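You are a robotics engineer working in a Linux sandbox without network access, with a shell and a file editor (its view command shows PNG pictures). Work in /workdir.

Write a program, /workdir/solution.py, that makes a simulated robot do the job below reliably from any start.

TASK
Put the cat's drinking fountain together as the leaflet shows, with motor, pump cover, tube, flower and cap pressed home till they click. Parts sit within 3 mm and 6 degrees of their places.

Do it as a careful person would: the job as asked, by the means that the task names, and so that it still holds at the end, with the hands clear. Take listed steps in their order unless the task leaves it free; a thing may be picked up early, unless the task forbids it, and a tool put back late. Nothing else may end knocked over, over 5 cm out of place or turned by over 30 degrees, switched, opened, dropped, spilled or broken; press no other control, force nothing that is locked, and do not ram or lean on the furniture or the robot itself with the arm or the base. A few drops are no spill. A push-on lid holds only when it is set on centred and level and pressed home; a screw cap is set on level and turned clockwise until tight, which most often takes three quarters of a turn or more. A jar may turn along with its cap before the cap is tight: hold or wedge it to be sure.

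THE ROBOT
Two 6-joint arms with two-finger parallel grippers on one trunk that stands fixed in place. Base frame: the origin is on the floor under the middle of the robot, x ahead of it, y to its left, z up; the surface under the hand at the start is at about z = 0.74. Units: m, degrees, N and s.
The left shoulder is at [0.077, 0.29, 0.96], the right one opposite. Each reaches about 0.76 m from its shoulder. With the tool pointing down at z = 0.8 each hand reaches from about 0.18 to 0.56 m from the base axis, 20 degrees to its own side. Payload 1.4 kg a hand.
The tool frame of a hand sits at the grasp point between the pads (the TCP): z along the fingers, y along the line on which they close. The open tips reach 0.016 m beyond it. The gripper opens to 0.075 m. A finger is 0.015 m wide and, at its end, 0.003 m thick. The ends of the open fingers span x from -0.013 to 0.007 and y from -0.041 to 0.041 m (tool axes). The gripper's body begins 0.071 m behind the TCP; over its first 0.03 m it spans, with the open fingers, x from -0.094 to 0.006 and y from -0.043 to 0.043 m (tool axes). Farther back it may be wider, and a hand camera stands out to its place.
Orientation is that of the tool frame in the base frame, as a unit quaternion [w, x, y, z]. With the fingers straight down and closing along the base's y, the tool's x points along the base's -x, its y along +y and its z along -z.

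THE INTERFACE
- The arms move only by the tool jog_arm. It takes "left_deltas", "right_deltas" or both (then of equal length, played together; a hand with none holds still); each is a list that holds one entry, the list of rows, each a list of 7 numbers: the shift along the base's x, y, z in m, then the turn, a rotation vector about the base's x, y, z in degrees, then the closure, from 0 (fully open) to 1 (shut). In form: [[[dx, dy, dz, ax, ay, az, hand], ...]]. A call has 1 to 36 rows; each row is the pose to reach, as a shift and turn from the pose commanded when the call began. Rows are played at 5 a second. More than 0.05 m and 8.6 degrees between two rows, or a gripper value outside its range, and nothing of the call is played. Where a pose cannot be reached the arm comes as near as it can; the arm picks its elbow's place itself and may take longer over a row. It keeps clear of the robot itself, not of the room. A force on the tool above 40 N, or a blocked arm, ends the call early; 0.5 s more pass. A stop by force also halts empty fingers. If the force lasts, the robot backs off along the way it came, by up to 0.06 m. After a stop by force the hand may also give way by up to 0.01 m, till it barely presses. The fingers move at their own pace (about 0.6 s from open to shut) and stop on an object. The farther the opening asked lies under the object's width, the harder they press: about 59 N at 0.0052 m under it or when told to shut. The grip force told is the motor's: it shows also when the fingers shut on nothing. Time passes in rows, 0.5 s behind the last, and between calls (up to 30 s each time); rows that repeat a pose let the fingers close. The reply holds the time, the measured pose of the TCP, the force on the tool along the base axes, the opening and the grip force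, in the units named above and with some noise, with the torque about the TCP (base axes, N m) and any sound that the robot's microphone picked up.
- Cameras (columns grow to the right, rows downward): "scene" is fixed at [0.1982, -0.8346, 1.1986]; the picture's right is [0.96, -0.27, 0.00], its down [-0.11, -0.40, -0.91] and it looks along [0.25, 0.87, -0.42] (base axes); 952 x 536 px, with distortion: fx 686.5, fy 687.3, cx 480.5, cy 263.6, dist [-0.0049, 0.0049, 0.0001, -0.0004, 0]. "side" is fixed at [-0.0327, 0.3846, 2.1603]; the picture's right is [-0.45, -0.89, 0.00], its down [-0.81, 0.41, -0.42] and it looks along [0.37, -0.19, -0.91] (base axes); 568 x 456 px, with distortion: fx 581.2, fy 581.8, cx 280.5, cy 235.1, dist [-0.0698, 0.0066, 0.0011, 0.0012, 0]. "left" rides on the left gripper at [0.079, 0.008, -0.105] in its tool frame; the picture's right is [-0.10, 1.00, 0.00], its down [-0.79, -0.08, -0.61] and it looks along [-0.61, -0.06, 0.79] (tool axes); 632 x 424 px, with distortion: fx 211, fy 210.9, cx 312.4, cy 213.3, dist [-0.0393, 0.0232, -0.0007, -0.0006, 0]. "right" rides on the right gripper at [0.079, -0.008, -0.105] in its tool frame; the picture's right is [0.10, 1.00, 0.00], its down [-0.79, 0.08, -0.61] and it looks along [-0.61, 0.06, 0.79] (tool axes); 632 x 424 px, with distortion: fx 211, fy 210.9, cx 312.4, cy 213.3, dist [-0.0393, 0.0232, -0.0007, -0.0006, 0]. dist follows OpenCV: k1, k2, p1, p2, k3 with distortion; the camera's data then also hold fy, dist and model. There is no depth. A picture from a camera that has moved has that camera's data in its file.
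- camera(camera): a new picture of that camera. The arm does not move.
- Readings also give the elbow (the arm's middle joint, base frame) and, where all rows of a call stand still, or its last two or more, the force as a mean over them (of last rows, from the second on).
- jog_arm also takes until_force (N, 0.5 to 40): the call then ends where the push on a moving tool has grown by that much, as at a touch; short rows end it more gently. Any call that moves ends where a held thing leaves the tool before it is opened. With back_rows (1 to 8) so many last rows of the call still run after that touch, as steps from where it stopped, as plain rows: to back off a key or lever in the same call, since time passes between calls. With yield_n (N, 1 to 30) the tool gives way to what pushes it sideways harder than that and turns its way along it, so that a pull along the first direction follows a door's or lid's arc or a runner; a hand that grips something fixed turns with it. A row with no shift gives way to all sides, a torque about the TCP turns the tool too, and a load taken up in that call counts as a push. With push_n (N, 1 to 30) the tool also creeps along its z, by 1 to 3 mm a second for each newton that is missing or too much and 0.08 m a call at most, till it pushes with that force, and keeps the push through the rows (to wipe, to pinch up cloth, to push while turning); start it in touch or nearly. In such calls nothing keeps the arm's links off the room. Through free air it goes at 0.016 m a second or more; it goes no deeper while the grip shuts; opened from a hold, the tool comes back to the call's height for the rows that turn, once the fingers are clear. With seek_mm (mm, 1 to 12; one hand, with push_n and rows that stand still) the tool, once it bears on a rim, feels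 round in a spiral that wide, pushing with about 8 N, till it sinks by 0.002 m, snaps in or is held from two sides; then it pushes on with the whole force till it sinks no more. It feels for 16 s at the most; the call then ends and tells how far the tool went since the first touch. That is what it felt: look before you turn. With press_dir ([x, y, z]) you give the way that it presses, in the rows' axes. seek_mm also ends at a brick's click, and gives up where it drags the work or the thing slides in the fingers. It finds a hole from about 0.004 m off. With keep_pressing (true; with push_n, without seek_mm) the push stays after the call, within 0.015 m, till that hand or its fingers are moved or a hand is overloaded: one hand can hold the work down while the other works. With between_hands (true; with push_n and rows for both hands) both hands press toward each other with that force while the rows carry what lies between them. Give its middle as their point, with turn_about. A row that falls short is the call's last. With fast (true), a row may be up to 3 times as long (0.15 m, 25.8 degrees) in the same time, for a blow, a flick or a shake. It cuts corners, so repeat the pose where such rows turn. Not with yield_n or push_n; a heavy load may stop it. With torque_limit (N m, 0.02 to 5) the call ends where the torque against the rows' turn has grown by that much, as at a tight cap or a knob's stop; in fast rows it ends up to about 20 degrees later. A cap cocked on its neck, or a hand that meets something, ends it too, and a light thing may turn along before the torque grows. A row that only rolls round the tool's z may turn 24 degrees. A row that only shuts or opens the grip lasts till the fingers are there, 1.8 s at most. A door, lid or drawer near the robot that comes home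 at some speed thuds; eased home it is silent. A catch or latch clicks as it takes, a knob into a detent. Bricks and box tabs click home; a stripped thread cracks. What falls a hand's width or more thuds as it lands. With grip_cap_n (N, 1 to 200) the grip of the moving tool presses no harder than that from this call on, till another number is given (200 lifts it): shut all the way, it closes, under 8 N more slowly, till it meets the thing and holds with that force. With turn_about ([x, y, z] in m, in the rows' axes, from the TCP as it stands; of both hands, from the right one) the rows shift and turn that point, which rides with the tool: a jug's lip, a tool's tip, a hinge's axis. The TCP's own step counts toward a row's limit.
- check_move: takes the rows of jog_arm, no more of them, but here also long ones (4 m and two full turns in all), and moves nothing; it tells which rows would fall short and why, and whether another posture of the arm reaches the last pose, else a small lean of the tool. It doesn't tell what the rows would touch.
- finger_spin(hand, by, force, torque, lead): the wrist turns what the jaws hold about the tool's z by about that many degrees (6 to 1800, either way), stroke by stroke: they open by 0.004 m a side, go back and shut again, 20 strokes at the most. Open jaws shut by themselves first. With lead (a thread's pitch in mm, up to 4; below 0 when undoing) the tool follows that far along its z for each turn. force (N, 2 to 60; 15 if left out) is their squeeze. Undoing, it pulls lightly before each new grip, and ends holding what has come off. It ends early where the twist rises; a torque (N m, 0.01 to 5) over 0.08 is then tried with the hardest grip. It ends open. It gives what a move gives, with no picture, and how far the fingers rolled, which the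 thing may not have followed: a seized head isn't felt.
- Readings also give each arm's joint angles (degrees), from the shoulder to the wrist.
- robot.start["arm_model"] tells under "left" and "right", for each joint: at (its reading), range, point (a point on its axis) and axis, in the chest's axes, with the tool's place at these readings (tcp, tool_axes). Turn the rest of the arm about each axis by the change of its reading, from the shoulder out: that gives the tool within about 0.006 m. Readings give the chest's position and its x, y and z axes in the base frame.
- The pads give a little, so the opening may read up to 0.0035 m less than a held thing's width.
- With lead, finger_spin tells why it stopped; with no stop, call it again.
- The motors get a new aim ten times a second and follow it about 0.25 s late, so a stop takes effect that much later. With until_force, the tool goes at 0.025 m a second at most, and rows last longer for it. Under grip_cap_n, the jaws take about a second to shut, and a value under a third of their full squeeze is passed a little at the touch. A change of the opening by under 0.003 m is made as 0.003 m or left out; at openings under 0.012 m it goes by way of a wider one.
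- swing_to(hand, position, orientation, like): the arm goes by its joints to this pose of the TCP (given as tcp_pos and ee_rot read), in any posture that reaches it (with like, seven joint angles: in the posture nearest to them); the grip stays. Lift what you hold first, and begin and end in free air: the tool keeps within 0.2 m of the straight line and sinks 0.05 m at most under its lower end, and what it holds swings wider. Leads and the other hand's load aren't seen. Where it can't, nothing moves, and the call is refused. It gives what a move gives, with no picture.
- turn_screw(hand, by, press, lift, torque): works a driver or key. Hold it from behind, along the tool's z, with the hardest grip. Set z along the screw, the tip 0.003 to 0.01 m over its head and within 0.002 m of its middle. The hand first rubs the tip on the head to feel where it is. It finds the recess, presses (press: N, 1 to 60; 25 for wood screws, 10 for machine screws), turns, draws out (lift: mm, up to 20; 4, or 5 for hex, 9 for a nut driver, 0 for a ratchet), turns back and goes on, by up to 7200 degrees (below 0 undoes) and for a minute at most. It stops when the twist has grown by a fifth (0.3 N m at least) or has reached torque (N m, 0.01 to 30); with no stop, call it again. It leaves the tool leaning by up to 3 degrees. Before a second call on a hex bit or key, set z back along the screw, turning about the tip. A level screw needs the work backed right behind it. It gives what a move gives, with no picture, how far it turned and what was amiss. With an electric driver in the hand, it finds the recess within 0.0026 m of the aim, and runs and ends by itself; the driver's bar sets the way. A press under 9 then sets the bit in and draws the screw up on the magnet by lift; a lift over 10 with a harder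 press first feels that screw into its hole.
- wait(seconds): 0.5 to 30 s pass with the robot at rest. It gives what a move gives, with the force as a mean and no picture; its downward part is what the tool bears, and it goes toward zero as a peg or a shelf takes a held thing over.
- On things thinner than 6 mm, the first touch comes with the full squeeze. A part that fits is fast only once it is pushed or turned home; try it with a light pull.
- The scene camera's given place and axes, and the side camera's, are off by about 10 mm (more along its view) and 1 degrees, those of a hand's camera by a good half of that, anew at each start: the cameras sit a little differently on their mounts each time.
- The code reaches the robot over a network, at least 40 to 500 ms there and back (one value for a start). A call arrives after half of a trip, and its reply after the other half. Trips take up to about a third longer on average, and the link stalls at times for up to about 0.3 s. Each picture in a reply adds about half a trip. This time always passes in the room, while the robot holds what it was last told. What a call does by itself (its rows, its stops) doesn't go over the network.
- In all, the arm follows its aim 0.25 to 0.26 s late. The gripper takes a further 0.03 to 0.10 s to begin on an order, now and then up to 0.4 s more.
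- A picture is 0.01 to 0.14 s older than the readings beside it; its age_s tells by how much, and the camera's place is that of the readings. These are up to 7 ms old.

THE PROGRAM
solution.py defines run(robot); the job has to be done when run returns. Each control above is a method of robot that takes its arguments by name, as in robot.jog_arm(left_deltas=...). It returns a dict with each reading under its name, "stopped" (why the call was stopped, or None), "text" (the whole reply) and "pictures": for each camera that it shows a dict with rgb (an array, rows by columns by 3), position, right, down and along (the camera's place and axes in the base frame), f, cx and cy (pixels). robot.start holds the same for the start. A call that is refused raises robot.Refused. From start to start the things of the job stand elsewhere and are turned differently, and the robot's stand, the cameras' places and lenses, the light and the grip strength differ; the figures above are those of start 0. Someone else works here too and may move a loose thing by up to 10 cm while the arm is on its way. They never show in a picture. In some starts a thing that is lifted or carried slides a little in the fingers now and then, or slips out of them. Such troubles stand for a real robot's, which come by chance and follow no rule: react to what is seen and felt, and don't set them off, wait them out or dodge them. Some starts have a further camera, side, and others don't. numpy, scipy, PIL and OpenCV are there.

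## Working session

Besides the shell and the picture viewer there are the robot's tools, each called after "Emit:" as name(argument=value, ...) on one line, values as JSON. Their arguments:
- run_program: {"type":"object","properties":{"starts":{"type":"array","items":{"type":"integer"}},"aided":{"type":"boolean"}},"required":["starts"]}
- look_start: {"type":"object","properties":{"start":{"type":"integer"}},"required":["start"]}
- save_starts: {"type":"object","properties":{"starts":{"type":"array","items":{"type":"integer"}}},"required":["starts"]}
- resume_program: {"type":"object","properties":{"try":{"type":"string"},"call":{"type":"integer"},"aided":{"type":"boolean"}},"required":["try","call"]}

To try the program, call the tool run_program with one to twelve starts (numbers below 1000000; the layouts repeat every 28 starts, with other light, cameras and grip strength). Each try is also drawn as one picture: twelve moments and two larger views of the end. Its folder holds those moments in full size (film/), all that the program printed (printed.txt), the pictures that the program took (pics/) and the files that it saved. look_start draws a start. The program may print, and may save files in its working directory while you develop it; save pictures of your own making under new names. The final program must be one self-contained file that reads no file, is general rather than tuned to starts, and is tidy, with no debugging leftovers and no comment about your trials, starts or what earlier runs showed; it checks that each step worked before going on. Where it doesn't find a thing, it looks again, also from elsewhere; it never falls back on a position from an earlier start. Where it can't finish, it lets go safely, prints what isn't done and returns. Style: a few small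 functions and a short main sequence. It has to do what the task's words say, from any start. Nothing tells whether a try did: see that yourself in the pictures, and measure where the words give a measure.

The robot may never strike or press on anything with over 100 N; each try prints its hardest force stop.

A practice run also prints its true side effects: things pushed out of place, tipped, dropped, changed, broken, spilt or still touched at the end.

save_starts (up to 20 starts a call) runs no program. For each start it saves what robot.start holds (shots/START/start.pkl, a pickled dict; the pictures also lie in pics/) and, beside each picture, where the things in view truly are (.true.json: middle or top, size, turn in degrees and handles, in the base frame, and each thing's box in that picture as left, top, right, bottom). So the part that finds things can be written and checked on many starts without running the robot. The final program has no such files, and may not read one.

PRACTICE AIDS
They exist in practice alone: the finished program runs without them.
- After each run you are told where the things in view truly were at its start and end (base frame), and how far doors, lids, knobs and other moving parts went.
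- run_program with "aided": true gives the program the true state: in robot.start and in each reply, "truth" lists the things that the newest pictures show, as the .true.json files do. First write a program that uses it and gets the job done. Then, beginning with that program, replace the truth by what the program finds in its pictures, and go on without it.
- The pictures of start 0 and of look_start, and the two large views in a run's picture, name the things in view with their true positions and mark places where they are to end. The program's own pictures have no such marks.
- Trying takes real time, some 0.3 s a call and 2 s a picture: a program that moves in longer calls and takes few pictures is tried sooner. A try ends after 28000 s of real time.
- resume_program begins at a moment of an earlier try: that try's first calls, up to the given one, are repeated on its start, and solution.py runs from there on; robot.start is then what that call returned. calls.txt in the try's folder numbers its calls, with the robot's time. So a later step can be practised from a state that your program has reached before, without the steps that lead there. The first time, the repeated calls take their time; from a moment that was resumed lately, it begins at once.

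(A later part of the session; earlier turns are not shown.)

```bash
cd /workdir; ls; ls runs | tail -30; df -h . | tail -1; wc -l src/*
```

```text
dev
layouts.pkl
ov.py
ov2.py
pics
runs
shots
solution.py
src
src_bak1
src_bak10
src_bak2
src_bak3
src_bak4
src_bak5
src_bak6
src_bak7
src_bak8
src_bak9
start0
v
041_start157
041_start158
041_start160
041_start162
041_start165
042_start155
042_start163
042_start168
042_start169
042_start170
042_start173
042_start176
042_start179
042_start180
042_start181
042_start184
042_start187
043_start168
044_start133
044_start137
044_start143
044_start184
044_start44
044_start55
044_start58
044_start62
044_start69
044_start74
044_start78
044_start79
/dev/vda        252G   37G   45G  45% /
   110 src/a_geometry.py
   265 src/b_parts.py
   201 src/c_view.py
   171 src/d_find.py
   210 src/e_arm.py
    59 src/f_survey.py
   108 src/g_clear.py
   168 src/h_world.py
   256 src/i_plan.py
   433 src/j_act.py
   122 src/k_main.py
  2103 total
```

```bash
cd /workdir/src; cat k_main.py
```

```text
# ---------------------------------------------------------------- the job

def carry(work, thing, barred=None):
    """Makes the next move with a part on its way to its seat, or out of a barred area."""
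    move = next_move(work, thing, barred)
    if move is None:
        if barred is not None:
            raise Trouble(f'the {thing.kind.name} is in the way')
        return fetch(work, thing)
    thing.doubtful = thing.kind.tumbles and thing.tilt > 0
    try:
        pick(work, move.arm, thing, move.grasp)
    except Moved:
        raise
    except Trouble:
        thing.failed += ((move.arm, thing.pose @ move.grasp),)
        raise
    if move.is_seat:
        insert(work, move.arm, move.place)
    else:
        put_down(work, move.arm, move.place[None])


def clear(work, thing, by, margin):
    """Carries the other parts out of the way along which a thing is to be shifted."""
    for _ in range(12):
        if others := [other for other in in_the_way(work, swept(thing, by, margin)) if other is not thing]:
            carry(work, others[0], swept(thing, by, margin + 14))


def fetch(work, thing):
    """Makes room in front of a part that cannot be taken, and drags it nearer if it still cannot."""
    arm = work.nearest(thing.middle)
    way = unit((arm.base - thing.middle) * [1, 1, 0])
    clear(work, thing, (110 if thing.kind.square else 230) * way, max(14, 60 - thing.kind.radius))
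    if next_move(work, thing) is None:
        way = dragging_way(work, thing, way)
        clear(work, thing, 80 * way, 14)
        drag(work, arm, thing, way)


def slide_basin(work, by):
    arm, grasp = wall_grasp(work, by)
    close_in(work, arm, work.basin, grasp, 30)
    arm.set_fingers(0, grip_cap_n=40)
    start = arm.tool
    for _ in range(2):
        arm.nudge((by - (arm.tool - start)[:3, 3]) * [1, 1, 0], 8)
    arm.nudge(-.6 * arm.lag * [1, 1, 0])
    for thing in work.fountain:
        thing.pose = shifted(thing.pose, (arm.tool - start)[:3, 3] * [1, 1, 0])
    arm.set_fingers(24)
    arm.rise(35)
    work.look(arm)
    expect(work, work.basin)


def set_basin(work):
    """Slides the basin to where the hands reach well into it, moving parts aside first."""
    by = basin_shift(work)
    if by.any():
        clear(work, work.basin, by, 14)
        slide_basin(work, by)
    work.site = work.basin.middle


def advance(work, step):
    """Does the next thing that is needed for a step of the leaflet."""
    kind = STEPS[step]
    if not work.table.any():
        survey(work)
    search(work)
    for thing in [thing for thing in work.loose if thing.doubtful]:
        examine(work, thing)
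    things = [thing for thing in work.loose if thing.kind is kind]
    if BASIN in work.missing():
        raise Trouble('the basin is nowhere to be seen')
    if norm(work.basin.middle - work.site) > 30 and step <= STEPS.index(HOLDER):
        set_basin(work)
    elif work.wants_pressing:
        press_on(work, [thing for thing in work.fountain if thing.kind.clicks][-1])
    elif things:
        carry(work, things[0])
    else:
        raise Trouble(f'the {kind.name} is nowhere to be seen')


def free_hands(work):
    for arm in work.arms:
        if arm.held:
            let_go(work, arm)


def fit_part(work, step):
    """Tries till a step's part sits in the fountain and all has clicked, or goes no deeper. Tells whether it does."""
    for _ in range(20):
        try:
            free_hands(work)
            advance(work, step)
        except Trouble as trouble:
            print('Trying again:', trouble)
        if len(work.fountain) > step + 1 and not work.wants_pressing:
            return True
    return False


def run(robot):
    work, done = Workplace(robot), 0
    while done < len(STEPS) and fit_part(work, done):
        done += 1
    with suppress(Trouble):
        free_hands(work)
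        for arm in work.arms:
            park(work, arm)
    if STEPS[done:]:
        print('Not fitted:', ', '.join(kind.name for kind in STEPS[done:]))
    elif work.clicks_due > 0:
        print('All parts are fitted and pressed, but one click was not heard.')
    else:
        print('The fountain is put together.')
```

```bash
cd /workdir/src; cat j_act.py
```

```text
# ---------------------------------------------------------------- moving about

# Poses from which a hand looks at the table: bearing outward, distance from the arm's base, height, lean.
PARKING = (25, 270, 970, 0)
FIRST_TOUR = [PARKING, (-5, 310, 950, 5), (-35, 340, 950, 5), (-30, 490, 970, 22), (-3, 490, 970, 22),
              (22, 470, 970, 22)]
SECOND_TOUR = [(10, 520, 930, 25), (-15, 520, 930, 25), (-40, 500, 950, 22), (-22, 400, 940, 10), (10, 400, 920, 10),
               (15, 230, 930, -5), (-40, 250, 930, -5)]


def lookout(arm, bearing, distance, height, lean):
    return shift(*arm.base[:2]) @ turn('z', arm.side * bearing) @ shift(distance, 0, height) @ pointing(0, lean)


def lookouts_at(work, spots):
    return [(arm, lookout(arm, *spot)) for arm in work.arms for spot in spots]


def lookouts_round(work, point):
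    """Three lookouts, for the nearer arm, round a point."""
    arm = work.nearest(point)
    lean = np.clip((arm.distance(point) - 400) / 8, 0, 25)
    distance = np.clip(arm.distance(point) - 5 * lean, 260, 520)
    return [(arm, lookout(arm, np.clip(arm.side * arm.heading(point) + aside, -45, 30), distance, 940, lean))
            for aside in (0, 12, -12)]


def lookouts_close_to(work, point):
    """Three lookouts, for the nearer arm, that show a point closely and from different sides."""
    arm, leans = work.nearest(point), np.arange(45, -1, -5)
    for roll in (0, 60, -60):
        tools = shift(*point) @ pointing(arm.heading(point), leans) @ turn('z', roll) @ shift(25, 0, -80)
        yield arm, tools[strain(arm, tools, work.ground(), WIDEST, 20, most=np.inf).argmin()]


def way_to(arm, goal, ground, points, inward):
    """Poses that lead over everything to above the goal. The arm swings as at the nearer end, drawn in by a share."""
    ends = arm.within_reach(np.array([arm.tool, goal]))
    joints, parked = arm.joints_for(ends), arm.joints_for(lookout(arm, *PARKING))
    posture = (1 - inward) * joints[arm.distance(ends[:, :3, 3]).argmin()] + inward * parked
    corners = [joints[0], *(np.r_[end[0], posture[1:4], end[4:]] for end in joints), joints[1]]
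    way = arm.pose_for(along_line(np.array(corners) * [2, 1.5, 1, 1, 1, 1], 7) / [2, 1.5, 1, 1, 1, 1])
    for _ in range(2):
        heights = way[:, 2, 3] + ground.lift(apply(way, points))
        way[:, 2, 3] = np.minimum(np.maximum.accumulate(heights), np.maximum.accumulate(heights[::-1])[::-1])
        way = arm.within_reach(way)
    return way


def travel(work, arm, goal, post=None):
    """Goes to above the goal, by the way that keeps best off what stands round the table."""
    ground, points = work.ground(arm.held), np.r_[hand_points(WIDEST), hand_points(0)]
    if arm.held:
        points = np.r_[points, apply(arm.grip, skin_points(arm.held.kind, 10))]
    ways = [way_to(arm, goal, ground, points, inward) for inward in (0, .15, .3, .5)]
    way = min(ways, key=lambda way: ground.intrusion(apply(way, points)).max())
    arm.post = None
    arm.move([way[0], way[0], *way])
    arm.post, arm.lag = post, np.zeros(3)


def park(work, arm):
    if arm.post != 'parked':
        travel(work, arm, lookout(arm, *PARKING), 'parked')


def go(work, arm, goal):
    """Goes to above the goal, with the other arm out of the way."""
    if work.other(arm).post == 'watching':
        park(work, arm)
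    park(work, work.other(arm))
    travel(work, arm, goal)


def come_to_watch(work, arm, busy):
    """Brings a free hand to where it sees the fountain from above and aside, clear of the other hand's poses there."""
    middle, others = work.basin.middle, apply(busy, hand_points(WIDEST)).reshape(-1, 3)
    posts = [shift(*middle[:2]) @ turn('z', arm.heading(middle)) @ shift(-back, aside * arm.side, 985) @ pointing(0, 15)
             for back, aside in sorted(product(range(60, 221, 20), (165, 185, 205)), key=sum)]
    arm.opening = WIDEST
    go(work, arm, max(posts, key=lambda post: min(cdist(apply(post, hand_points(WIDEST)), others).min(), 60)))
    arm.move([], rest=4)
    for _ in range(2):
        work.look(arm)
    if norm(work.basin.middle - middle) > 15:
        raise Moved('the basin has been moved')
    arm.post = 'watching'


def tour(work, lookouts):
    """Yields a view from each lookout, with the fingers wide open."""
    for arm, pose in lookouts:
        go(work, arm, pose)
        if arm.opening < WIDEST:
            arm.set_fingers(WIDEST)
        yield arm.view()


def survey(work):
    """Finds the table and the parts on it."""
    views = list(tour(work, lookouts_at(work, FIRST_TOUR)))
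    for view in views:
        view.mount = view.arm.mount
    calibrate(work.arms, views)
    for view in views:
        view.tool = view.arm.truly(view.reading)
    work.take_in([sighting for view in views for sighting in sightings(view, work.missing())])
    for view in views:
        view.tool = view.arm.truly(view.reading)
        work.match(view)
    work.table = table_map(views, work.things)
    work.room = room_map(work.table)


def search(work):
    """Looks for the things that are missing: where they were last, then all over the table."""
    near = [spot for thing in work.lost for spot in lookouts_round(work, thing.middle)]
    area = work.table & np.any([swept(thing, 0, 100) for thing in work.lost] or [work.table], 0)
    found, views = [], tour(work, near + lookouts_at(work, SECOND_TOUR + FIRST_TOUR))
    while not work.complete() and (view := next(views, None)):
        work.match(view)
        new = sightings(view, work.missing()) + guesses(view, work.missing(), work.things, area)
        found += [sighting for sighting in new if work.bears(sighting.thing) or not sighting.thing.lying]
        work.take_in(found, least=.5, doubtful=True)
    work.take_in(found, doubtful=True)
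    work.lost = []


def examine(work, thing):
    """Finds from close by which way up a part lies that may have fallen."""
    found, nearby = [], swept(thing, 0, 70)
    work.lose(thing)
    for view in tour(work, lookouts_close_to(work, thing.middle)):
        work.match(view)
        found += guesses(view, [thing.kind], work.things, nearby)
    if chosen := choose(found, [thing.kind], taken=work.things, least=.3):
        thing.pose = settled(chosen[0][0])
    elif thing.tilt > 0:
        raise Trouble(f'the {thing.kind.name} is not where it was')
    thing.doubtful, thing.misses = False, 0
    work.lost.remove(thing)
    work.loose.append(thing)


# ---------------------------------------------------------------- taking and leaving parts

# Where a part is tried on its seat, one after the other: along the camera's line of sight and across it.
ASIDE = ((0, 0), (-1.8, 0), (1.8, 0), (0, 1.5), (0, -1.5), (-3.8, 0), (3.8, 0), (0, 0))


def home_in(work, arm, goal, within, looks):
    """Steers and looks by turns, till a picture shows the tool at its goal: the joints have play."""
    for _ in range(looks):
        arm.steer(arm.within_reach(goal()), .7 * within)
        work.look(arm)
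        if arm.off(arm.within_reach(goal())) < within:
            break


def expect(work, thing):
    if thing not in work.seen:
        work.lose(work.basin if thing in work.fountain else thing)
        raise Trouble(f'the {thing.kind.name} is not where it was')


def close_in(work, arm, thing, grasp, opening):
    """Brings the open fingers round a thing, looking on the way down."""
    places, planned = {other: other.middle for other in work.things}, thing.pose

    def over(gap):
        if any(other not in work.things or norm(other.middle - place) > 15 for other, place in places.items()):
            raise Moved('something has been moved')
        if norm(step_between(planned, thing.pose)[3:]) > 20:
            raise Moved(f'the {thing.kind.name} lies turned another way')
        return raised(thing.pose @ grasp, gap)

    go(work, arm, over(30))
    arm.set_fingers(opening)
    work.look(arm)
    home_in(work, arm, lambda: over(25), 2.5, 4)
    expect(work, thing)
    home_in(work, arm, lambda: over(0), 1.6, 3)


def pick(work, arm, thing, grasp):
    kind, opening = thing.kind, opening_for(thing.kind, grasp)
    close_in(work, arm, thing, grasp, opening)
    grip = inv(arm.tool) @ thing.pose
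    arm.set_fingers(0, grip_cap_n=60 if kind.clicks or kind is CARTRIDGE else 45 if kind.square else 25)
    if not kind.width - 5.5 < arm.width < opening - TAKE + 2.5:
        arm.set_fingers(opening)
        raise Trouble(f'the fingers did not close on the {kind.name}')
    arm.held, arm.grip = thing, shifted(grip, [0, -apply(grip, np.array([0, 0, kind.grip + 7]))[1], 0])
    arm.rise(20)
    work.look(arm)


def foot_height(arm):
    """How high over the table the held part's foot is, or else the fingertips."""
    return (arm.tool @ (arm.grip if arm.held else shift(z=TIP)))[2, 3] - TABLE


def sink(arm, level, force):
    """Lowers the held part towards a level over the table, till it bears on something. The arm gives under a push."""
    free = min(arm.push, 2)
    for _ in range(30):
        push = max(arm.push - free, 0)
        gap = foot_height(arm) + push / 5 - level
        if gap < -2.5 or push > (force if gap < 4 else max(force, 9)):
            break
        arm.bear(np.clip(gap / 2, 2.5, 7 if push < 3 else 3.5), push if push > 4 and arm.held else 0)


def touch_down(arm, level):
    """Lowers the held part in small steps towards a level over the table, till it barely touches something."""
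    free = np.clip(arm.push, 0, 2)
    for _ in range(12):
        if foot_height(arm) < level - 2.5 or arm.push - free > 2.3:
            break
        arm.bear(2.5, 0)


def unload(arm):
    """Takes the push off the hand."""
    for _ in range(4):
        if arm.push < 8:
            break
        arm.bear(-arm.push / 2.2, .3 * arm.push)
    if arm.push > 4 or arm.bracing.any():
        arm.bear(-max(arm.push, 0) / 1.8, 0)
    arm.relax()


def press(work, arm, more=0):
    """Pushes straight down till the fountain's parts have clicked, and so many more, or till it slides off."""
    lowest = foot_height(arm) - 12
    for _ in range(36):
        if work.clicks_due + more <= 0 or arm.push > 33 or foot_height(arm) + arm.push / 2 < lowest:
            break
        arm.bear(2.5, arm.push * (arm.push > 4))
    work.full_presses += arm.push > 33
    unload(arm)


def release(arm, opening):
    """Lets go of the part and draws the fingers up off it."""
    arm.set_fingers(opening)
    kind, arm.held = arm.held.kind, None
    arm.rise(kind.height - kind.grip + 12)


def put_down(work, arm, places):
    """Stands the held part on the best of the places on the table."""
    thing, place = arm.held, spun_to_suit(work, arm, places)
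    go(work, arm, raised(place, 25) @ inv(arm.grip))
    work.look(arm)
    for gap in (25, 6):
        home_in(work, arm, lambda: raised(place, gap) @ inv(arm.grip), 2.5, 2)
    sink(arm, place[2, 3] - TABLE, 3)
    thing.pose = shifted(place, (arm.tool @ arm.grip - place)[:3, 3])
    thing.pose = at_rest(thing, thing.middle[:2])
    unload(arm)
    release(arm, opening_for(thing.kind, arm.grip))
    work.look(arm)


def footing(arm, tool):
    """The grip that takes the held part for upright, with its lowest point for a foot, if the tool stood so."""
    thing = Thing(arm.held.kind, tool @ arm.grip)
    lowest = apply(thing.pose, skin_points(thing.kind, 10))[:, 2].min()
    return inv(tool) @ shift(*thing.middle[:2], lowest) @ turn('z', angle_of(thing.pose[1, 0], thing.pose[0, 0]))


def let_go(work, arm):
    """Sets down whatever the hand still holds, however that lies in the fingers; it is then to be found anew."""
    thing, ground = arm.held, work.ground(arm.held)
    arm.move([], rest=5)
    thing.pose = arm.tool @ arm.grip
    if arm.holds:
        places, grips = free_places(work, thing, ground, [0]), [footing(arm, arm.tool), footing(arm, pointing(0, 10))]
        arm.grip = grips[np.isfinite(strain_at(arm, thing.kind, places, inv(grips), ground)).any((0, 2)).argmax()]
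        thing.pose = spun_to_suit(work, arm, places)
        go(work, arm, raised(thing.pose, 30) @ inv(arm.grip))
        goal = raised(thing.pose, 20) @ inv(arm.grip)
        work.match(arm.view())
        arm.steer(arm.within_reach(goal), 3)
        sink(arm, -5, 4)
        unload(arm)
    work.lose(thing)
    release(arm, arm.width + TAKE)


def drag(work, arm, thing, way):
    """Bears on a part with the shut fingers and draws it nearer."""
    close_in(work, arm, thing, dragging_grasp(work, arm, thing), 0)
    start, level = arm.tool, 3 if thing.kind.square else foot_height(arm) - 10
    for _ in range(4):
        sink(arm, level, 7)
        arm.nudge(25 * way, 6)
    thing.pose = shifted(thing.pose, (arm.tool - start)[:3, 3] * [.7, .7, 0])
    arm.nudge(-arm.lag)
    arm.rise(70)
    work.look(arm)


def ease_toward(arm, goal):
    """Moves a wide part only a little toward its goal, and the dish toward its high side: it may lever the tube out."""
    offset = (goal - arm.tool)[:3, 3] * [1, 1, 0]
    tilt = arm.held.pose[:3, 2] * [1, 1, 0] * (arm.held.kind is DISH)
    arm.steer(shifted(goal, 1.3 * unit(offset - 160 * tilt) - offset), .8)


def gap_left(thing, seat, eye):
    """How far a part is over its seat (a pose), with what its tilt adds on the high side.

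    A picture hardly shows a round part's distance, so its height also counts as it would be on the seat's axis.
    """
    offset, sight = (thing.pose - seat)[:3, 3], eye - thing.middle
    if thing.kind.square:
        return offset[2] + thing.kind.radius * max(norm(thing.pose[2, :2]) - .014, 0)
    behind = max(-offset[:2] @ sight[:2], 0) * sight[2] / (sight[:2] @ sight[:2])
    return offset[2] + min(behind, 3) + min(thing.kind.radius, 20) * max(norm(thing.pose[2, :2]) - .035, 0)


def over_seat(work, arm, seat, height):
    """The tool's pose when the held part is so high over its seat (a pose in the basin's frame)."""
    return work.basin.pose @ raised(seat, height) @ inv(arm.grip)


def hover(work, arm, seat):
    """Brings the held part over its seat. Gives the shifts from there at which it is to be tried."""
    kind, over = arm.held.kind, partial(over_seat, work, arm, seat)
    if kind.square:
        heights = (0, kind.depth / 2, kind.depth + 15)
        come_to_watch(work, work.other(arm), np.array([over(height) for height in heights]))
    else:
        park(work, work.other(arm))
    travel(work, arm, over(kind.depth + 15))
    sight = unit((work.look(arm).eye - arm.held.middle) * [1, 1, 0])
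    home_in(work, arm, lambda: over(max(kind.depth + 12, 82 - kind.home)), 2, 3)
    expect(work, work.basin)
    return np.dot(ASIDE, [sight, np.cross([0, 0, 1], sight)])


def line_up(work, arm, seat, gap, aside):
    """Steers the held part to a little over the gap at which it has stopped, and aside while it is not yet in."""
    kind, over = arm.held.kind, partial(over_seat, work, arm, seat)
    with suppress(Blocked):
        if kind.square and gap < kind.depth - 20:
            ease_toward(arm, over(gap + 3))
        else:
            home_in(work, arm, lambda: shifted(over(gap + 3), aside * (kind.square or gap > kind.depth - 4)), .8, 8)


def enter(work, arm, seat):
    """Lowers the held part into its seat, trying a little aside where it catches.

    What catches on the tube's top may lever the pump cover out, so such parts are first tried with a light touch.
    """
    kind, due = arm.held.kind, work.clicks_due
    gap, on_tube = kind.depth + 1, kind in (FLOWER, CAP)
    for lightly, (attempt, aside) in product([True] * on_tube + [False], enumerate(hover(work, arm, seat))):
        line_up(work, arm, seat, gap, aside)
        if lightly:
            touch_down(arm, kind.home)
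        else:
            sink(arm, kind.home + kind.drop - 3 * kind.square, 13 if kind is CARTRIDGE else 6)
        unload(arm)
        eye = work.look(arm, pushed=True).eye
        gap, popped = gap_left(arm.held, work.basin.pose @ seat, eye), kind is FLOWER and work.clicks_due > due
        if gap - kind.drop < min(kind.depth - 2, kind.proud + .25 * attempt) and not popped:
            return
        clear_by = max(kind.depth + 1 - gap, 0) * on_tube
        arm.rise(clear_by + 4 + 3 * on_tube)
        gap += clear_by
        if popped:
            raise Trouble('a part under the flower has come loose')
    raise Trouble(f'the {kind.name} does not go into its seat')


def astray(work, view, thing):
    """Whether a picture shows enough of a part to tell that it is off its seat. It is then taken to be where shown."""
    seat, middle = thing.pose, thing.middle
    count, share = fit(view, [on_table(thing, 2, 2, 3, 1)], work.things)[thing]
    aside = norm(np.cross(thing.middle - middle, unit(thing.middle - view.eye)))
    off = share < .35 or aside > (3.2 if thing.kind.clicks else 2.2) or thing.pose[2, 2] < np.cos(np.radians(5.5))
    thing.pose = seat
    if off := off and count > (30 if thing is work.fountain[-1] else 50):
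        fit(view, [on_table(thing, 10 if share < .35 else 2, 3, 5, 1)], work.things)
    return off


def check_seat(work, arm):
    """Takes the newest part and its like for loose again, if they are astray and have not clicked home."""
    kind, view = work.fountain[-1].kind, work.look(arm)
    if work.clicks_due > 0 or not kind.clicks:
        for thing in [thing for thing in work.fountain if thing.kind is kind and astray(work, view, thing)]:
            work.fountain.remove(thing)
            work.loose.insert(0, thing)


def insert(work, arm, seat):
    """Puts the held part in its seat and lets go. Those on the basin's floor are pressed home in the grip."""
    thing, kind = arm.held, arm.held.kind
    seat = inv(work.basin.pose) @ spun_to_suit(work, arm, work.basin.pose @ seat[None], True)
    enter(work, arm, seat)
    work.full_presses *= not kind.clicks
    if kind in (MOTOR, COVER):
        press(work, arm, 1)
    elif kind is CARTRIDGE:
        sink(arm, 2, 26)
        for twist in (5, -10, 5):
            arm.nudge([0, 0, 0, 0, 0, twist])
        unload(arm)
    release(arm, kind.width + LEAVE)
    thing.pose = work.basin.pose @ seat
    work.loose.remove(thing)
    work.fountain.append(thing)
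    check_seat(work, arm)


def press_on(work, thing):
    """Presses a seated part home with the fingertips: pressed in the grip, a tall one may lever a lower one out."""
    arm, grasp, opening = pressing_grasp(work, thing)
    close_in(work, arm, thing, grasp, opening + 8)
    arm.set_fingers(opening)
    press(work, arm)
    arm.rise(8)
    arm.set_fingers(opening + 8)
    arm.rise(thing.pose[2, 3] - TABLE + thing.kind.height + 20 - foot_height(arm))
    check_seat(work, arm)
```

```bash
cd /workdir/src; cat i_plan.py h_world.py
```

```text
# ---------------------------------------------------------------- planning

BATCH = 1000    # so many poses are rated at a time, to spare memory
HOP = 3.0       # the cost of setting a part down on the way and gripping it anew
TAKE, LEAVE = 16, 10    # how much wider than a part the fingers open to take it, and to leave it in its seat


def grasp_at(height, lean):
    """The tool's pose in a part's frame when it has this lean and its fingertips are at this height."""
    tip = 5 * np.cos(np.radians(lean)) + 6 * abs(np.sin(np.radians(lean)))
    return shift(z=height + tip) @ pointing(0, lean) @ shift(z=-PAD)


def grasps_for(thing):
    """The tool's poses in a part's frame from which it can be taken. One that is upside down is taken from its foot."""
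    kind = thing.kind
    leans = range(-120, 121, 5) if thing.lying else range(0 if kind.square else -50, 51, 5)
    if thing.upturned:
        return np.array([shift(z=kind.height) @ turn('x', 180) @ grasp_at(kind.under, lean) for lean in leans])
    return np.array([turn('z', spin) @ grasp_at(kind.grip, lean)
                     for lean in leans for spin in range(0, 90 if kind.square else 1, 15)])


def opening_for(kind, grasp):
    """How wide the fingers open round a part on the table. From its foot's side they pass its widest place."""
    return TAKE + (2 * kind.radius if grasp[2, 2] > .5 else kind.width)


def spins_for(kind):
    """The turns about its axis that leave a part as it is."""
    return turn('z', np.arange(0, 360, 90 if kind.square else 15))


def strain(arm, tools, ground, opening, rise, seat=False, most=25):
    """How awkward the tool's poses are to come down to from rise mm higher; endless where they cannot be had."""
    if len(tools) > BATCH:
        return np.concatenate([strain(arm, tools[first:first + BATCH], ground, opening, rise, seat, most)
                               for first in range(0, len(tools), BATCH)])
    cost = np.full(len(tools), np.inf)
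    leeway = np.minimum(arm.leeway(tools), arm.leeway(raised(tools, rise)))
    fine = leeway > 0
    tools, hand = tools[fine], np.float32(hand_points(min(opening, WIDEST)))
    lean, wrist = angle_of(-tools[:, 2, 0], -tools[:, 2, 2]), arm.joints_for(tools)[:, 4:] - [90, 0]
    points, steep = apply(np.float32(tools), hand), (abs(lean - 10) > 32) & (not seat)
    cost[fine] = (ground.crowding(points) + steep * ground.closeness(points[:, hand[:, 2] < -45])
                  + ((lean - 8) / (14 if seat else 45)) ** 2 + ((wrist / [60, 140]) ** 2).sum(1)
                  + 2 * np.maximum(1 - leeway[fine] / 25, 0) ** 2)
    return np.where(cost < most, cost, np.inf)


def strain_at(arm, kind, places, grasps, ground, seat=False, most=25):
    """The same for each place, each grasp of a part there and each spin, if the fingers point down and close level."""
    holds = spins_for(kind) @ grasps[:, None]
    upward = np.einsum('pi,gsij->jpgs', places[:, 2, :3], holds[..., :3, 1:3])
    slant = np.where(places[:, 2, 2] > .6, .15, .55)[:, None, None]
    place, grasp, spin = fine = np.nonzero((abs(upward[0]) < slant) & (upward[1] < -.5))
    opening, rise = (LEAVE, max(kind.mouth + 12, 85) - kind.home) if seat else (TAKE, 20)
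    cost = np.full(upward.shape[1:], np.inf)
    tools = raised(places[place] @ holds[grasp, spin], kind.drop * seat)
    cost[fine] = strain(arm, tools, ground, kind.width + opening, rise, seat, most)
    return cost


def free_places(work, thing, ground, tilts, barred=False):
    """Poses in which a part can rest on the table with one of these tilts, clear of the edge and of all else."""
    kind, skin, found = thing.kind, skin_points(thing.kind, 10), []
    spots = GRID[::7, ::7].reshape(-1, 3) * [1, 1, 0]
    spots = spots[np.min([arm.distance(spots) for arm in work.arms], 0) < 580]
    for tilt in sorted(tilts):
        lying = 0 < tilt < 180
        free = cv2.erode(np.uint8(work.table), disc(36 if kind.tumbles and tilt > 45 else 16)) > 0
        free &= (ground.grown(12) == 0) & ~np.asarray(barred)
        open_spots = spots[free[cells_of(spots)]]
        for heading in range(0, 360, 30) if lying else range(0, 90 if kind.square else 1, 15):
            places = shifted(np.tile(turn('z', heading) @ resting(kind, tilt), (len(open_spots), 1, 1)), open_spots)
            places = places[free[cells_of(apply(places, skin))].all(-1)]
            places = places[np.argsort(norm(places[:, :3, 3] - (work.basin.middle + thing.middle) / 2, axis=1))]
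            found.append(places[:120:4] if lying else places[:100 if kind.square else 200])
    return np.concatenate(found)


def exposure(work, kind, places, ground):
    """A cost for each place on the table: the higher, the nearer a part is there to the edge or to other things."""
    room = FINE * ndimage.distance_transform_edt(work.table & (ground.grown(2) == 0))
    least = room[cells_of(apply(places, skin_points(kind, 10)))].min(-1)
    return np.interp(least, (12, 45), (1.5, 0))[:, None, None]


def free_seats(work, kind):
    """The seats for a part that are still empty, in the basin's frame."""
    seats = [shift(x, y, kind.home) for x, y in kind.seats]
    taken = [(inv(work.basin.pose) @ thing.pose)[:3, 3] for thing in work.fountain if thing.kind is kind]
    return np.array([seat for seat in seats if all(norm(seat[:3, 3] - spot) > 10 for spot in taken)])


def stations(work, thing, ground, barred):
    """Poses on the table for a part that is to leave a barred area, or else to be turned nearer to upright.

    A hand low over the table turns by a right angle at most. So a part that is upside down is first laid
    on its side, and a part may be let go askew, to settle by itself.
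    """
    if barred is not None:
        return free_places(work, thing, ground, {thing.tilt, 0}, barred)
    if thing.upturned:
        return raised(free_places(work, thing, ground, (76, 84) if thing.kind is FLOWER else (90, 102)), 8)
    return free_places(work, thing, ground, (0, thing.kind.steady))


Move = namedtuple('Move', 'arm grasp place is_seat')


def next_move(work, thing, barred=None):
    """The first move on the easiest way for a part to its seat or its next station.

    The way may lead over places on the table where the part is gripped anew or by the other hand.
    """
    kind, ground, grasps = thing.kind, work.ground(thing), grasps_for(thing)

    def costs(places, seat=False):
        return np.stack([strain_at(arm, kind, places, grasps, ground, seat) for arm in work.arms], 1)

    here, tools = costs(thing.pose[None])[0], thing.pose @ spins_for(kind) @ grasps[:, None]
    for arm, tool in thing.failed:
        here[work.arms.index(arm)] += 4 * (np.einsum('gsij,ij->gs', tools[..., :3, :3], tool[:3, :3]) > 2.8)
    if to_seat := barred is None and (thing.tilt == 0 or kind is TUBE):
        goals = free_seats(work, kind)
        at_goals = costs(work.basin.pose @ goals, True).min(-1)
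    else:
        goals = stations(work, thing, ground, barred)
        at_goals = costs(goals).min(-1) + exposure(work, kind, goals, ground) / 2
        at_goals += at_goals.min((1, 2), keepdims=True, initial=np.inf) + 2.5 * (goals[:, 2:3, 2:3] < .999)
    onward = direct = at_goals.min(0, initial=np.inf)
    if (here.min(-1) + direct).min() >= here.min() + direct.min() + HOP:
        stops = free_places(work, thing, ground, {thing.tilt, 0} if to_seat else {thing.tilt})
        at_stops = costs(stops).min(-1) + exposure(work, kind, stops, ground) / 2
        for _ in range(2):
            via = at_stops + (at_stops + onward).min((1, 2), keepdims=True, initial=np.inf) + HOP
            onward = np.minimum(direct, via.min(0, initial=np.inf))
    total = here + onward[..., None]
    if np.isinf(total.min()):
        return None
    hand, grasp, spin = np.unravel_index(total.argmin(), total.shape)
    arrives = direct[hand, grasp] <= onward[hand, grasp]
    place = goals[at_goals[:, hand, grasp].argmin()] if arrives else stops[via[:, hand, grasp].argmin()]
    return Move(work.arms[hand], spins_for(kind)[spin] @ grasps[grasp], place, arrives and to_seat)


def spun_to_suit(work, arm, places, seat=False):
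    """Which of the places suits the part as it lies in the fingers, and turned how."""
    kind = arm.held.kind
    cost = strain_at(arm, kind, places, inv(arm.grip)[None], work.ground(arm.held), seat, 120)[:, 0]
    if np.isinf(cost.min(initial=np.inf)):
        raise Trouble(f'the {kind.name} lies badly in the fingers')
    place, spin = np.unravel_index(cost.argmin(), cost.shape)
    return places[place] @ spins_for(kind)[spin]


def swept(thing, by, margin):
    """The part of the table that a thing passes over when it is shifted, with a margin."""
    points = apply(thing.pose, skin_points(thing.kind, 10))
    area = outline_mask(height_map([]).shape, [np.c_[cells_of(np.r_[points, points + by])[::-1]]])
    return cv2.dilate(area, disc(margin)) > 0


def in_the_way(work, area):
    return [thing for thing in work.loose if area[cells_of(apply(thing.pose, skin_points(thing.kind, 10)))].any()]


def ease_of(work, thing, places, ground, seat=False):
    """How awkward it is, with the better arm, to grip a part in each of these places."""
    return np.min([strain_at(arm, thing.kind, places, grasps_for(thing), ground, seat) for arm in work.arms], (0, 2, 3))


def hindrance(work, basin):
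    """How awkward a fountain about here makes it to take the farthest parts, and to get at the seats by its wall."""
    tube, sleeve, dish = (Thing(kind, raised(basin.pose, kind.home)) for kind in (TUBE, SLEEVE, DISH))
    begun = Ground([basin, tube, sleeve], work.room)
    grown = Ground([Thing(DISH, shifted(dish.pose, [15, aside, 0])) for aside in (-15, 15)] + [basin, tube], work.room)
    far = [thing for thing in work.loose if work.nearest(thing.middle).distance(thing.middle) > 530 and not thing.lying]
    seated = [Thing(kind, basin.pose @ shift(*kind.seats[0], kind.home)) for kind in (CARTRIDGE, FLOAT)]
    return (sum(min(ease_of(work, thing, thing.pose[None], grown)[0], 15) for thing in far)
            + sum(min(ease_of(work, thing, thing.pose[None], begun, True)[0], 60) for thing in seated))


def basin_shift(work):
    """The shift of the basin that brings it well within reach and disturbs the fewest parts."""
    def effort(by):
        left, right = (arm.distance(work.basin.middle + by) for arm in work.arms)
        reach = (.12 * max(min(left, right) - 510, 0) + np.interp(left, (510, 545, 590), (0, 1.5, 7))
                 + np.interp(right, (530, 570, 610), (0, 1.5, 6)))
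        if not by.any():
            return reach
        if not work.table[cells_of(apply(shifted(work.basin.pose, by), lattice([-88, 88], [-88, 88], [0])))].all():
            return np.inf
        aside = in_the_way(work, swept(work.basin, by, 14))
        return reach + 1.5 + norm(by) / 70 + sum(1 + 5 * thing.kind.square for thing in aside)

    shifts = lattice(np.arange(-150, 1, 10.0), np.arange(-120, 121, 20.0), [0])
    best, least = np.zeros(3), np.inf
    for cost, by in sorted(((effort(by), by) for by in shifts), key=lambda option: option[0]):
        if cost < least and (cost := cost + hindrance(work, Thing(BASIN, shifted(work.basin.pose, by)))) < least:
            best, least = by, cost
    return best


def wall_grasp(work, by):
    """The arm and the grasp of the basin's wall with which it is best shifted."""
    grasps = np.array([turn('z', wall) @ shift(along, side * 77.6) @ grasp_at(BASIN.grip, lean)
                       for wall in range(0, 360, 90) for side in (-1, 1) for along in range(-45, 46, 15)
                       for lean in range(0, 41, 5)])
    tools, ground = work.basin.pose @ grasps, work.ground(work.basin)
    cost = np.array([strain(arm, tools, ground, 30, 35) + strain(arm, shifted(tools, by), ground, 30, 35)
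                     for arm in work.arms])
    if np.isinf(cost.min()):
        raise Trouble('the basin is out of reach')
    hand, grasp = np.unravel_index(cost.argmin(), cost.shape)
    return work.arms[hand], grasps[grasp]


def dragging_way(work, thing, way):
    """The direction in which a far part is best drawn: the given one, or more aside where the fountain is near."""
    turns = np.arange(-75, 76, 25)
    ways, fountain = apply(turn('z', turns), way[None])[:, 0], swept(work.basin, 0, 20)
    places = shifted(np.tile(thing.pose, (len(ways), 1, 1)), 60 * ways)
    cost = ease_of(work, thing, places, Ground(work.fountain, work.room)).clip(max=25) + abs(turns) / 15
    return ways[np.argmin(cost + [(swept(thing, 100 * way, 0) & (fountain | ~work.table)).sum() / 5 for way in ways])]


def dragging_grasp(work, arm, thing):
    """The pose of the shut fingers, in a far part's frame, from which they come down on its top or behind its rim."""
    top = apply(thing.pose, skin_points(thing.kind, 10))[:, 2].max()
    spot = shift(*thing.middle[:2], top + 6) @ turn('z', arm.heading(thing.middle))
    if thing.kind.square:
        spot = spot @ shift(-58 / abs((inv(thing.pose) @ spot)[:2, 0]).max())
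    tools = np.array([spot @ pointing(0, lean) @ turn('z', roll) @ shift(z=-TIP)
                      for lean in range(20, 66, 5) for roll in (-90, 90)])
    cost = strain(arm, tools, work.ground(thing), 0, 20)
    if np.isinf(cost.min()):
        work.lose(thing)
        raise Trouble(f'the {thing.kind.name} is out of reach')
    return inv(thing.pose) @ tools[cost.argmin()]


def pressing_grasp(work, thing):
    """The arm, the tool's pose in a seated part's frame and the opening with which fingertips best press on it."""
    ground = work.ground(thing)
    for height, opening in thing.kind.faces:
        grasps = np.concatenate([spins_for(thing.kind) @ grasp_at(height + 2, lean) for lean in range(0, 46, 5)])
        cost = np.array([sum(strain(arm, thing.pose @ grasps, ground, opening + wider, 30, True) for wider in (0, 8))
                         for arm in work.arms])
        if np.isfinite(cost.min()):
            hand, grasp = np.unravel_index(cost.argmin(), cost.shape)
            return work.arms[hand], raised(grasps[grasp], 4), opening
    raise Trouble(f'the {thing.kind.name} is out of reach')


# ---------------------------------------------------------------- what is known of the workplace

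def overall(matches):
    count = sum(match.count for match in matches.values())
    return Match(count, sum(match.count * match.share for match in matches.values()) / max(count, 1))


class Workplace:
    """The arms, the table and the parts on it, kept up to date with each picture."""

    def __init__(self, robot):
        self.arms = [Arm(robot, 'left'), Arm(robot, 'right')]
        self.fountain = []          # the basin, then the parts that sit in it
        self.loose = []
        self.lost = []              # things that are not where they were
        self.seen = []              # the things that the last picture showed where they are taken to be
        self.site = np.zeros(3)     # where the basin was last found to stand well
        self.full_presses = 0       # how often the newest part that clicks was pressed with the full force
        self.table = height_map([]) > 0
        self.room = height_map([])

    @property
    def things(self):
        return self.fountain + self.loose

    @property
    def basin(self):
        return self.fountain[0]

    @property
    def clicks_due(self):
        return sum(thing.kind.clicks for thing in self.fountain) - sum(arm.clicks for arm in self.arms)

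    @property
    def wants_pressing(self):
        return self.clicks_due > 0 and self.full_presses < 3

    def other(self, arm):
        return self.arms[arm is self.arms[0]]

    def nearest(self, point):
        return min(self.arms, key=lambda arm: arm.distance(point))

    def ground(self, without=None):
        return Ground([thing for thing in self.things + self.lost if thing is not without], self.room)

    def look(self, arm, pushed=False):
        view = arm.view()
        if arm.held:
            if arm.width < arm.held.kind.width - 6:
                raise Trouble(f'the {arm.held.kind.name} has slipped')
            self.match_held(view, pushed)
        if arm.held and self.other(arm).post == 'watching':
            view = self.watch(arm, view)
        else:
            self.match(view)
        if arm.held:
            arm.held.pose = arm.tool @ arm.grip
        return view

    def match_held(self, view, pushed):
        """Finds how the held part lies in the fingers. It may swivel or slide there; its distance hardly shows."""
        arm, thing = view.arm, view.arm.held
        frame, closing = view.tool @ shift(z=PAD), view.tool[:3, 1]
        axis = unit(np.cross(np.cross(closing, (view.tool @ arm.grip)[:3, 2]), closing))
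        frame[:3, :3] = np.c_[np.cross(closing, axis), closing, axis]

        def fitted(swivel, slide=0, play=(1.4, .7, 2, 2)):
            thing.pose = frame @ turn('y', swivel) @ inv(frame) @ view.tool @ arm.grip
            body = Body([thing], frame, (max(slide, 1 if thing.kind.square else .04), .5, *play))
            count, share = fit(view, [body], self.things)[thing]
            return share * min(count / 20, 1) - .002 * abs(swivel) * slide, thing.pose

        share, pose = fitted(0)
        others = [fitted(swivel) for swivel in (-5, 5) if pushed or share < .55]
        if share < .55:
            others += [fitted(0, play=(4, 1, 8, 4))] + [fitted(swivel, 2.5) for swivel in range(-16, 17, 4)]
        thing.pose = max([(max(share + (.08 if pushed else .2), .6), pose)] + others, key=lambda entry: entry[0])[1]
        arm.grip = inv(view.tool) @ thing.pose

    def watch(self, arm, own_view):
        """Finds a held part from the other hand, for it hides the fountain from its own."""
        thing, view, lift = arm.held, self.other(arm).view(), 4
        view.blank_out(arm.tool, arm.width)
        self.match(view)
        if thing.kind is DISH and thing.pose[2, 3] < TABLE + DISH.home + 14:
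            # How far the tube stands out of the dish's collar tells the dish's height.
            tube = Thing(TUBE, shift(*thing.pose[:2, 3], TABLE + TUBE.home))
            if fit(own_view, [on_table(tube, .7, 4, 0, 0)], [tube, thing])[tube].share > .5:
                thing.pose, lift = raised(thing.pose, TABLE + TUBE.home - tube.pose[2, 3]), .1
        if fit(view, [on_table(thing, 4, lift, 1, 1.5)], self.things)[thing].share > .45 or lift < 1:
            arm.learn(arm.reading, thing.pose @ inv(arm.grip))
        return view

    def match(self, view):
        """Finds where the tool is among the things, and looks for those that are not in their places."""
        held = [arm.held for arm in self.arms]
        near = [[thing] for thing in self.loose if thing not in held and norm(thing.middle - view.eye) < 450]
        tool, poses, doubt = view.tool, [thing.pose for thing in self.things], view.arm.doubt(view.reading)
        doubt *= view.arm.post != 'watching'
        groups, missed, self.seen = [group for group in [self.fountain] + near if group], [], []
        while groups:
            bodies = [on_table(group[0], 2.5, spin=1.5)._replace(things=group) for group in groups]
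            matches = fit(view, bodies, self.things, doubt)
            matches = [overall({thing: matches[thing] for thing in group}) for group in groups]
            poor = [count > 0 and share < .45 for count, share in matches]
            if not any(poor):
                self.seen = [thing for group, match in zip(groups, matches) if match.count >= 12 for thing in group]
                view.arm.learn(view.reading, view.tool)
                break
            missed += [group for group, match, bad in zip(groups, matches, poor) if bad and match.count >= 20]
            groups = [group for group, bad in zip(groups, poor) if not bad]
            view.tool = tool
            for thing, pose in zip(self.things, poses):
                thing.pose = pose
        for group in missed:
            if self.follow(view, group):
                self.seen += group
            else:
                group[0].misses += 1
                if group[0].misses > 3:
                    self.lose(group[0])
        for thing in self.seen:
            thing.misses = 0

    def follow(self, view, group):
        """Looks for a thing that may have been moved: a large one by its outline, a small one by its colour."""
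        thing, poses = group[0], [member.pose for member in group]
        if thing.kind.square:
            for doubt in (10, 44):
                match = overall(fit(view, [on_table(thing, doubt, spin=3)._replace(things=group)], self.things))
                if match.count > 150 and match.share > .6:
                    return True
                for member, pose in zip(group, poses):
                    member.pose = pose
            return False
        found = [sighting for sighting in sightings(view, [thing.kind]) if sighting.quality > .45
                 and norm(sighting.thing.middle - thing.middle) < 130 and sighting.thing.tilt == thing.tilt]
        for best, *_ in choose(found, [thing.kind], taken=[other for other in self.things if other is not thing]):
            thing.pose = settled(best)
        return thing.pose is not poses[0]

    def lose(self, thing):
        """Takes it that a thing is not where it was."""
        thing.misses = 4
        self.loose = [other for other in self.loose if other is not thing]
        self.lost = [other for other in self.lost if other is not thing] + [thing]

    def missing(self):
        kinds = [BASIN] + STEPS
        for thing in self.things:
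            kinds.remove(thing.kind)
        return kinds

    def complete(self):
        return not self.missing() and self.basin.misses < 4

    def bears(self, thing):
        """Whether a thing would be on the table where it is taken to be."""
        return self.table[cells_of(apply(thing.pose, skin_points(thing.kind, 10)))].mean() > .75

    def take_in(self, found, least=.1, doubtful=False):
        """Adds the missing things that the sightings show."""
        for best, *_ in choose(found, self.missing(), taken=self.things, least=least):
            thing = Thing(best.thing.kind, settled(best), doubtful=doubtful and best.thing.kind.tumbles)
            (self.fountain if thing.kind is BASIN else self.loose).append(thing)
```

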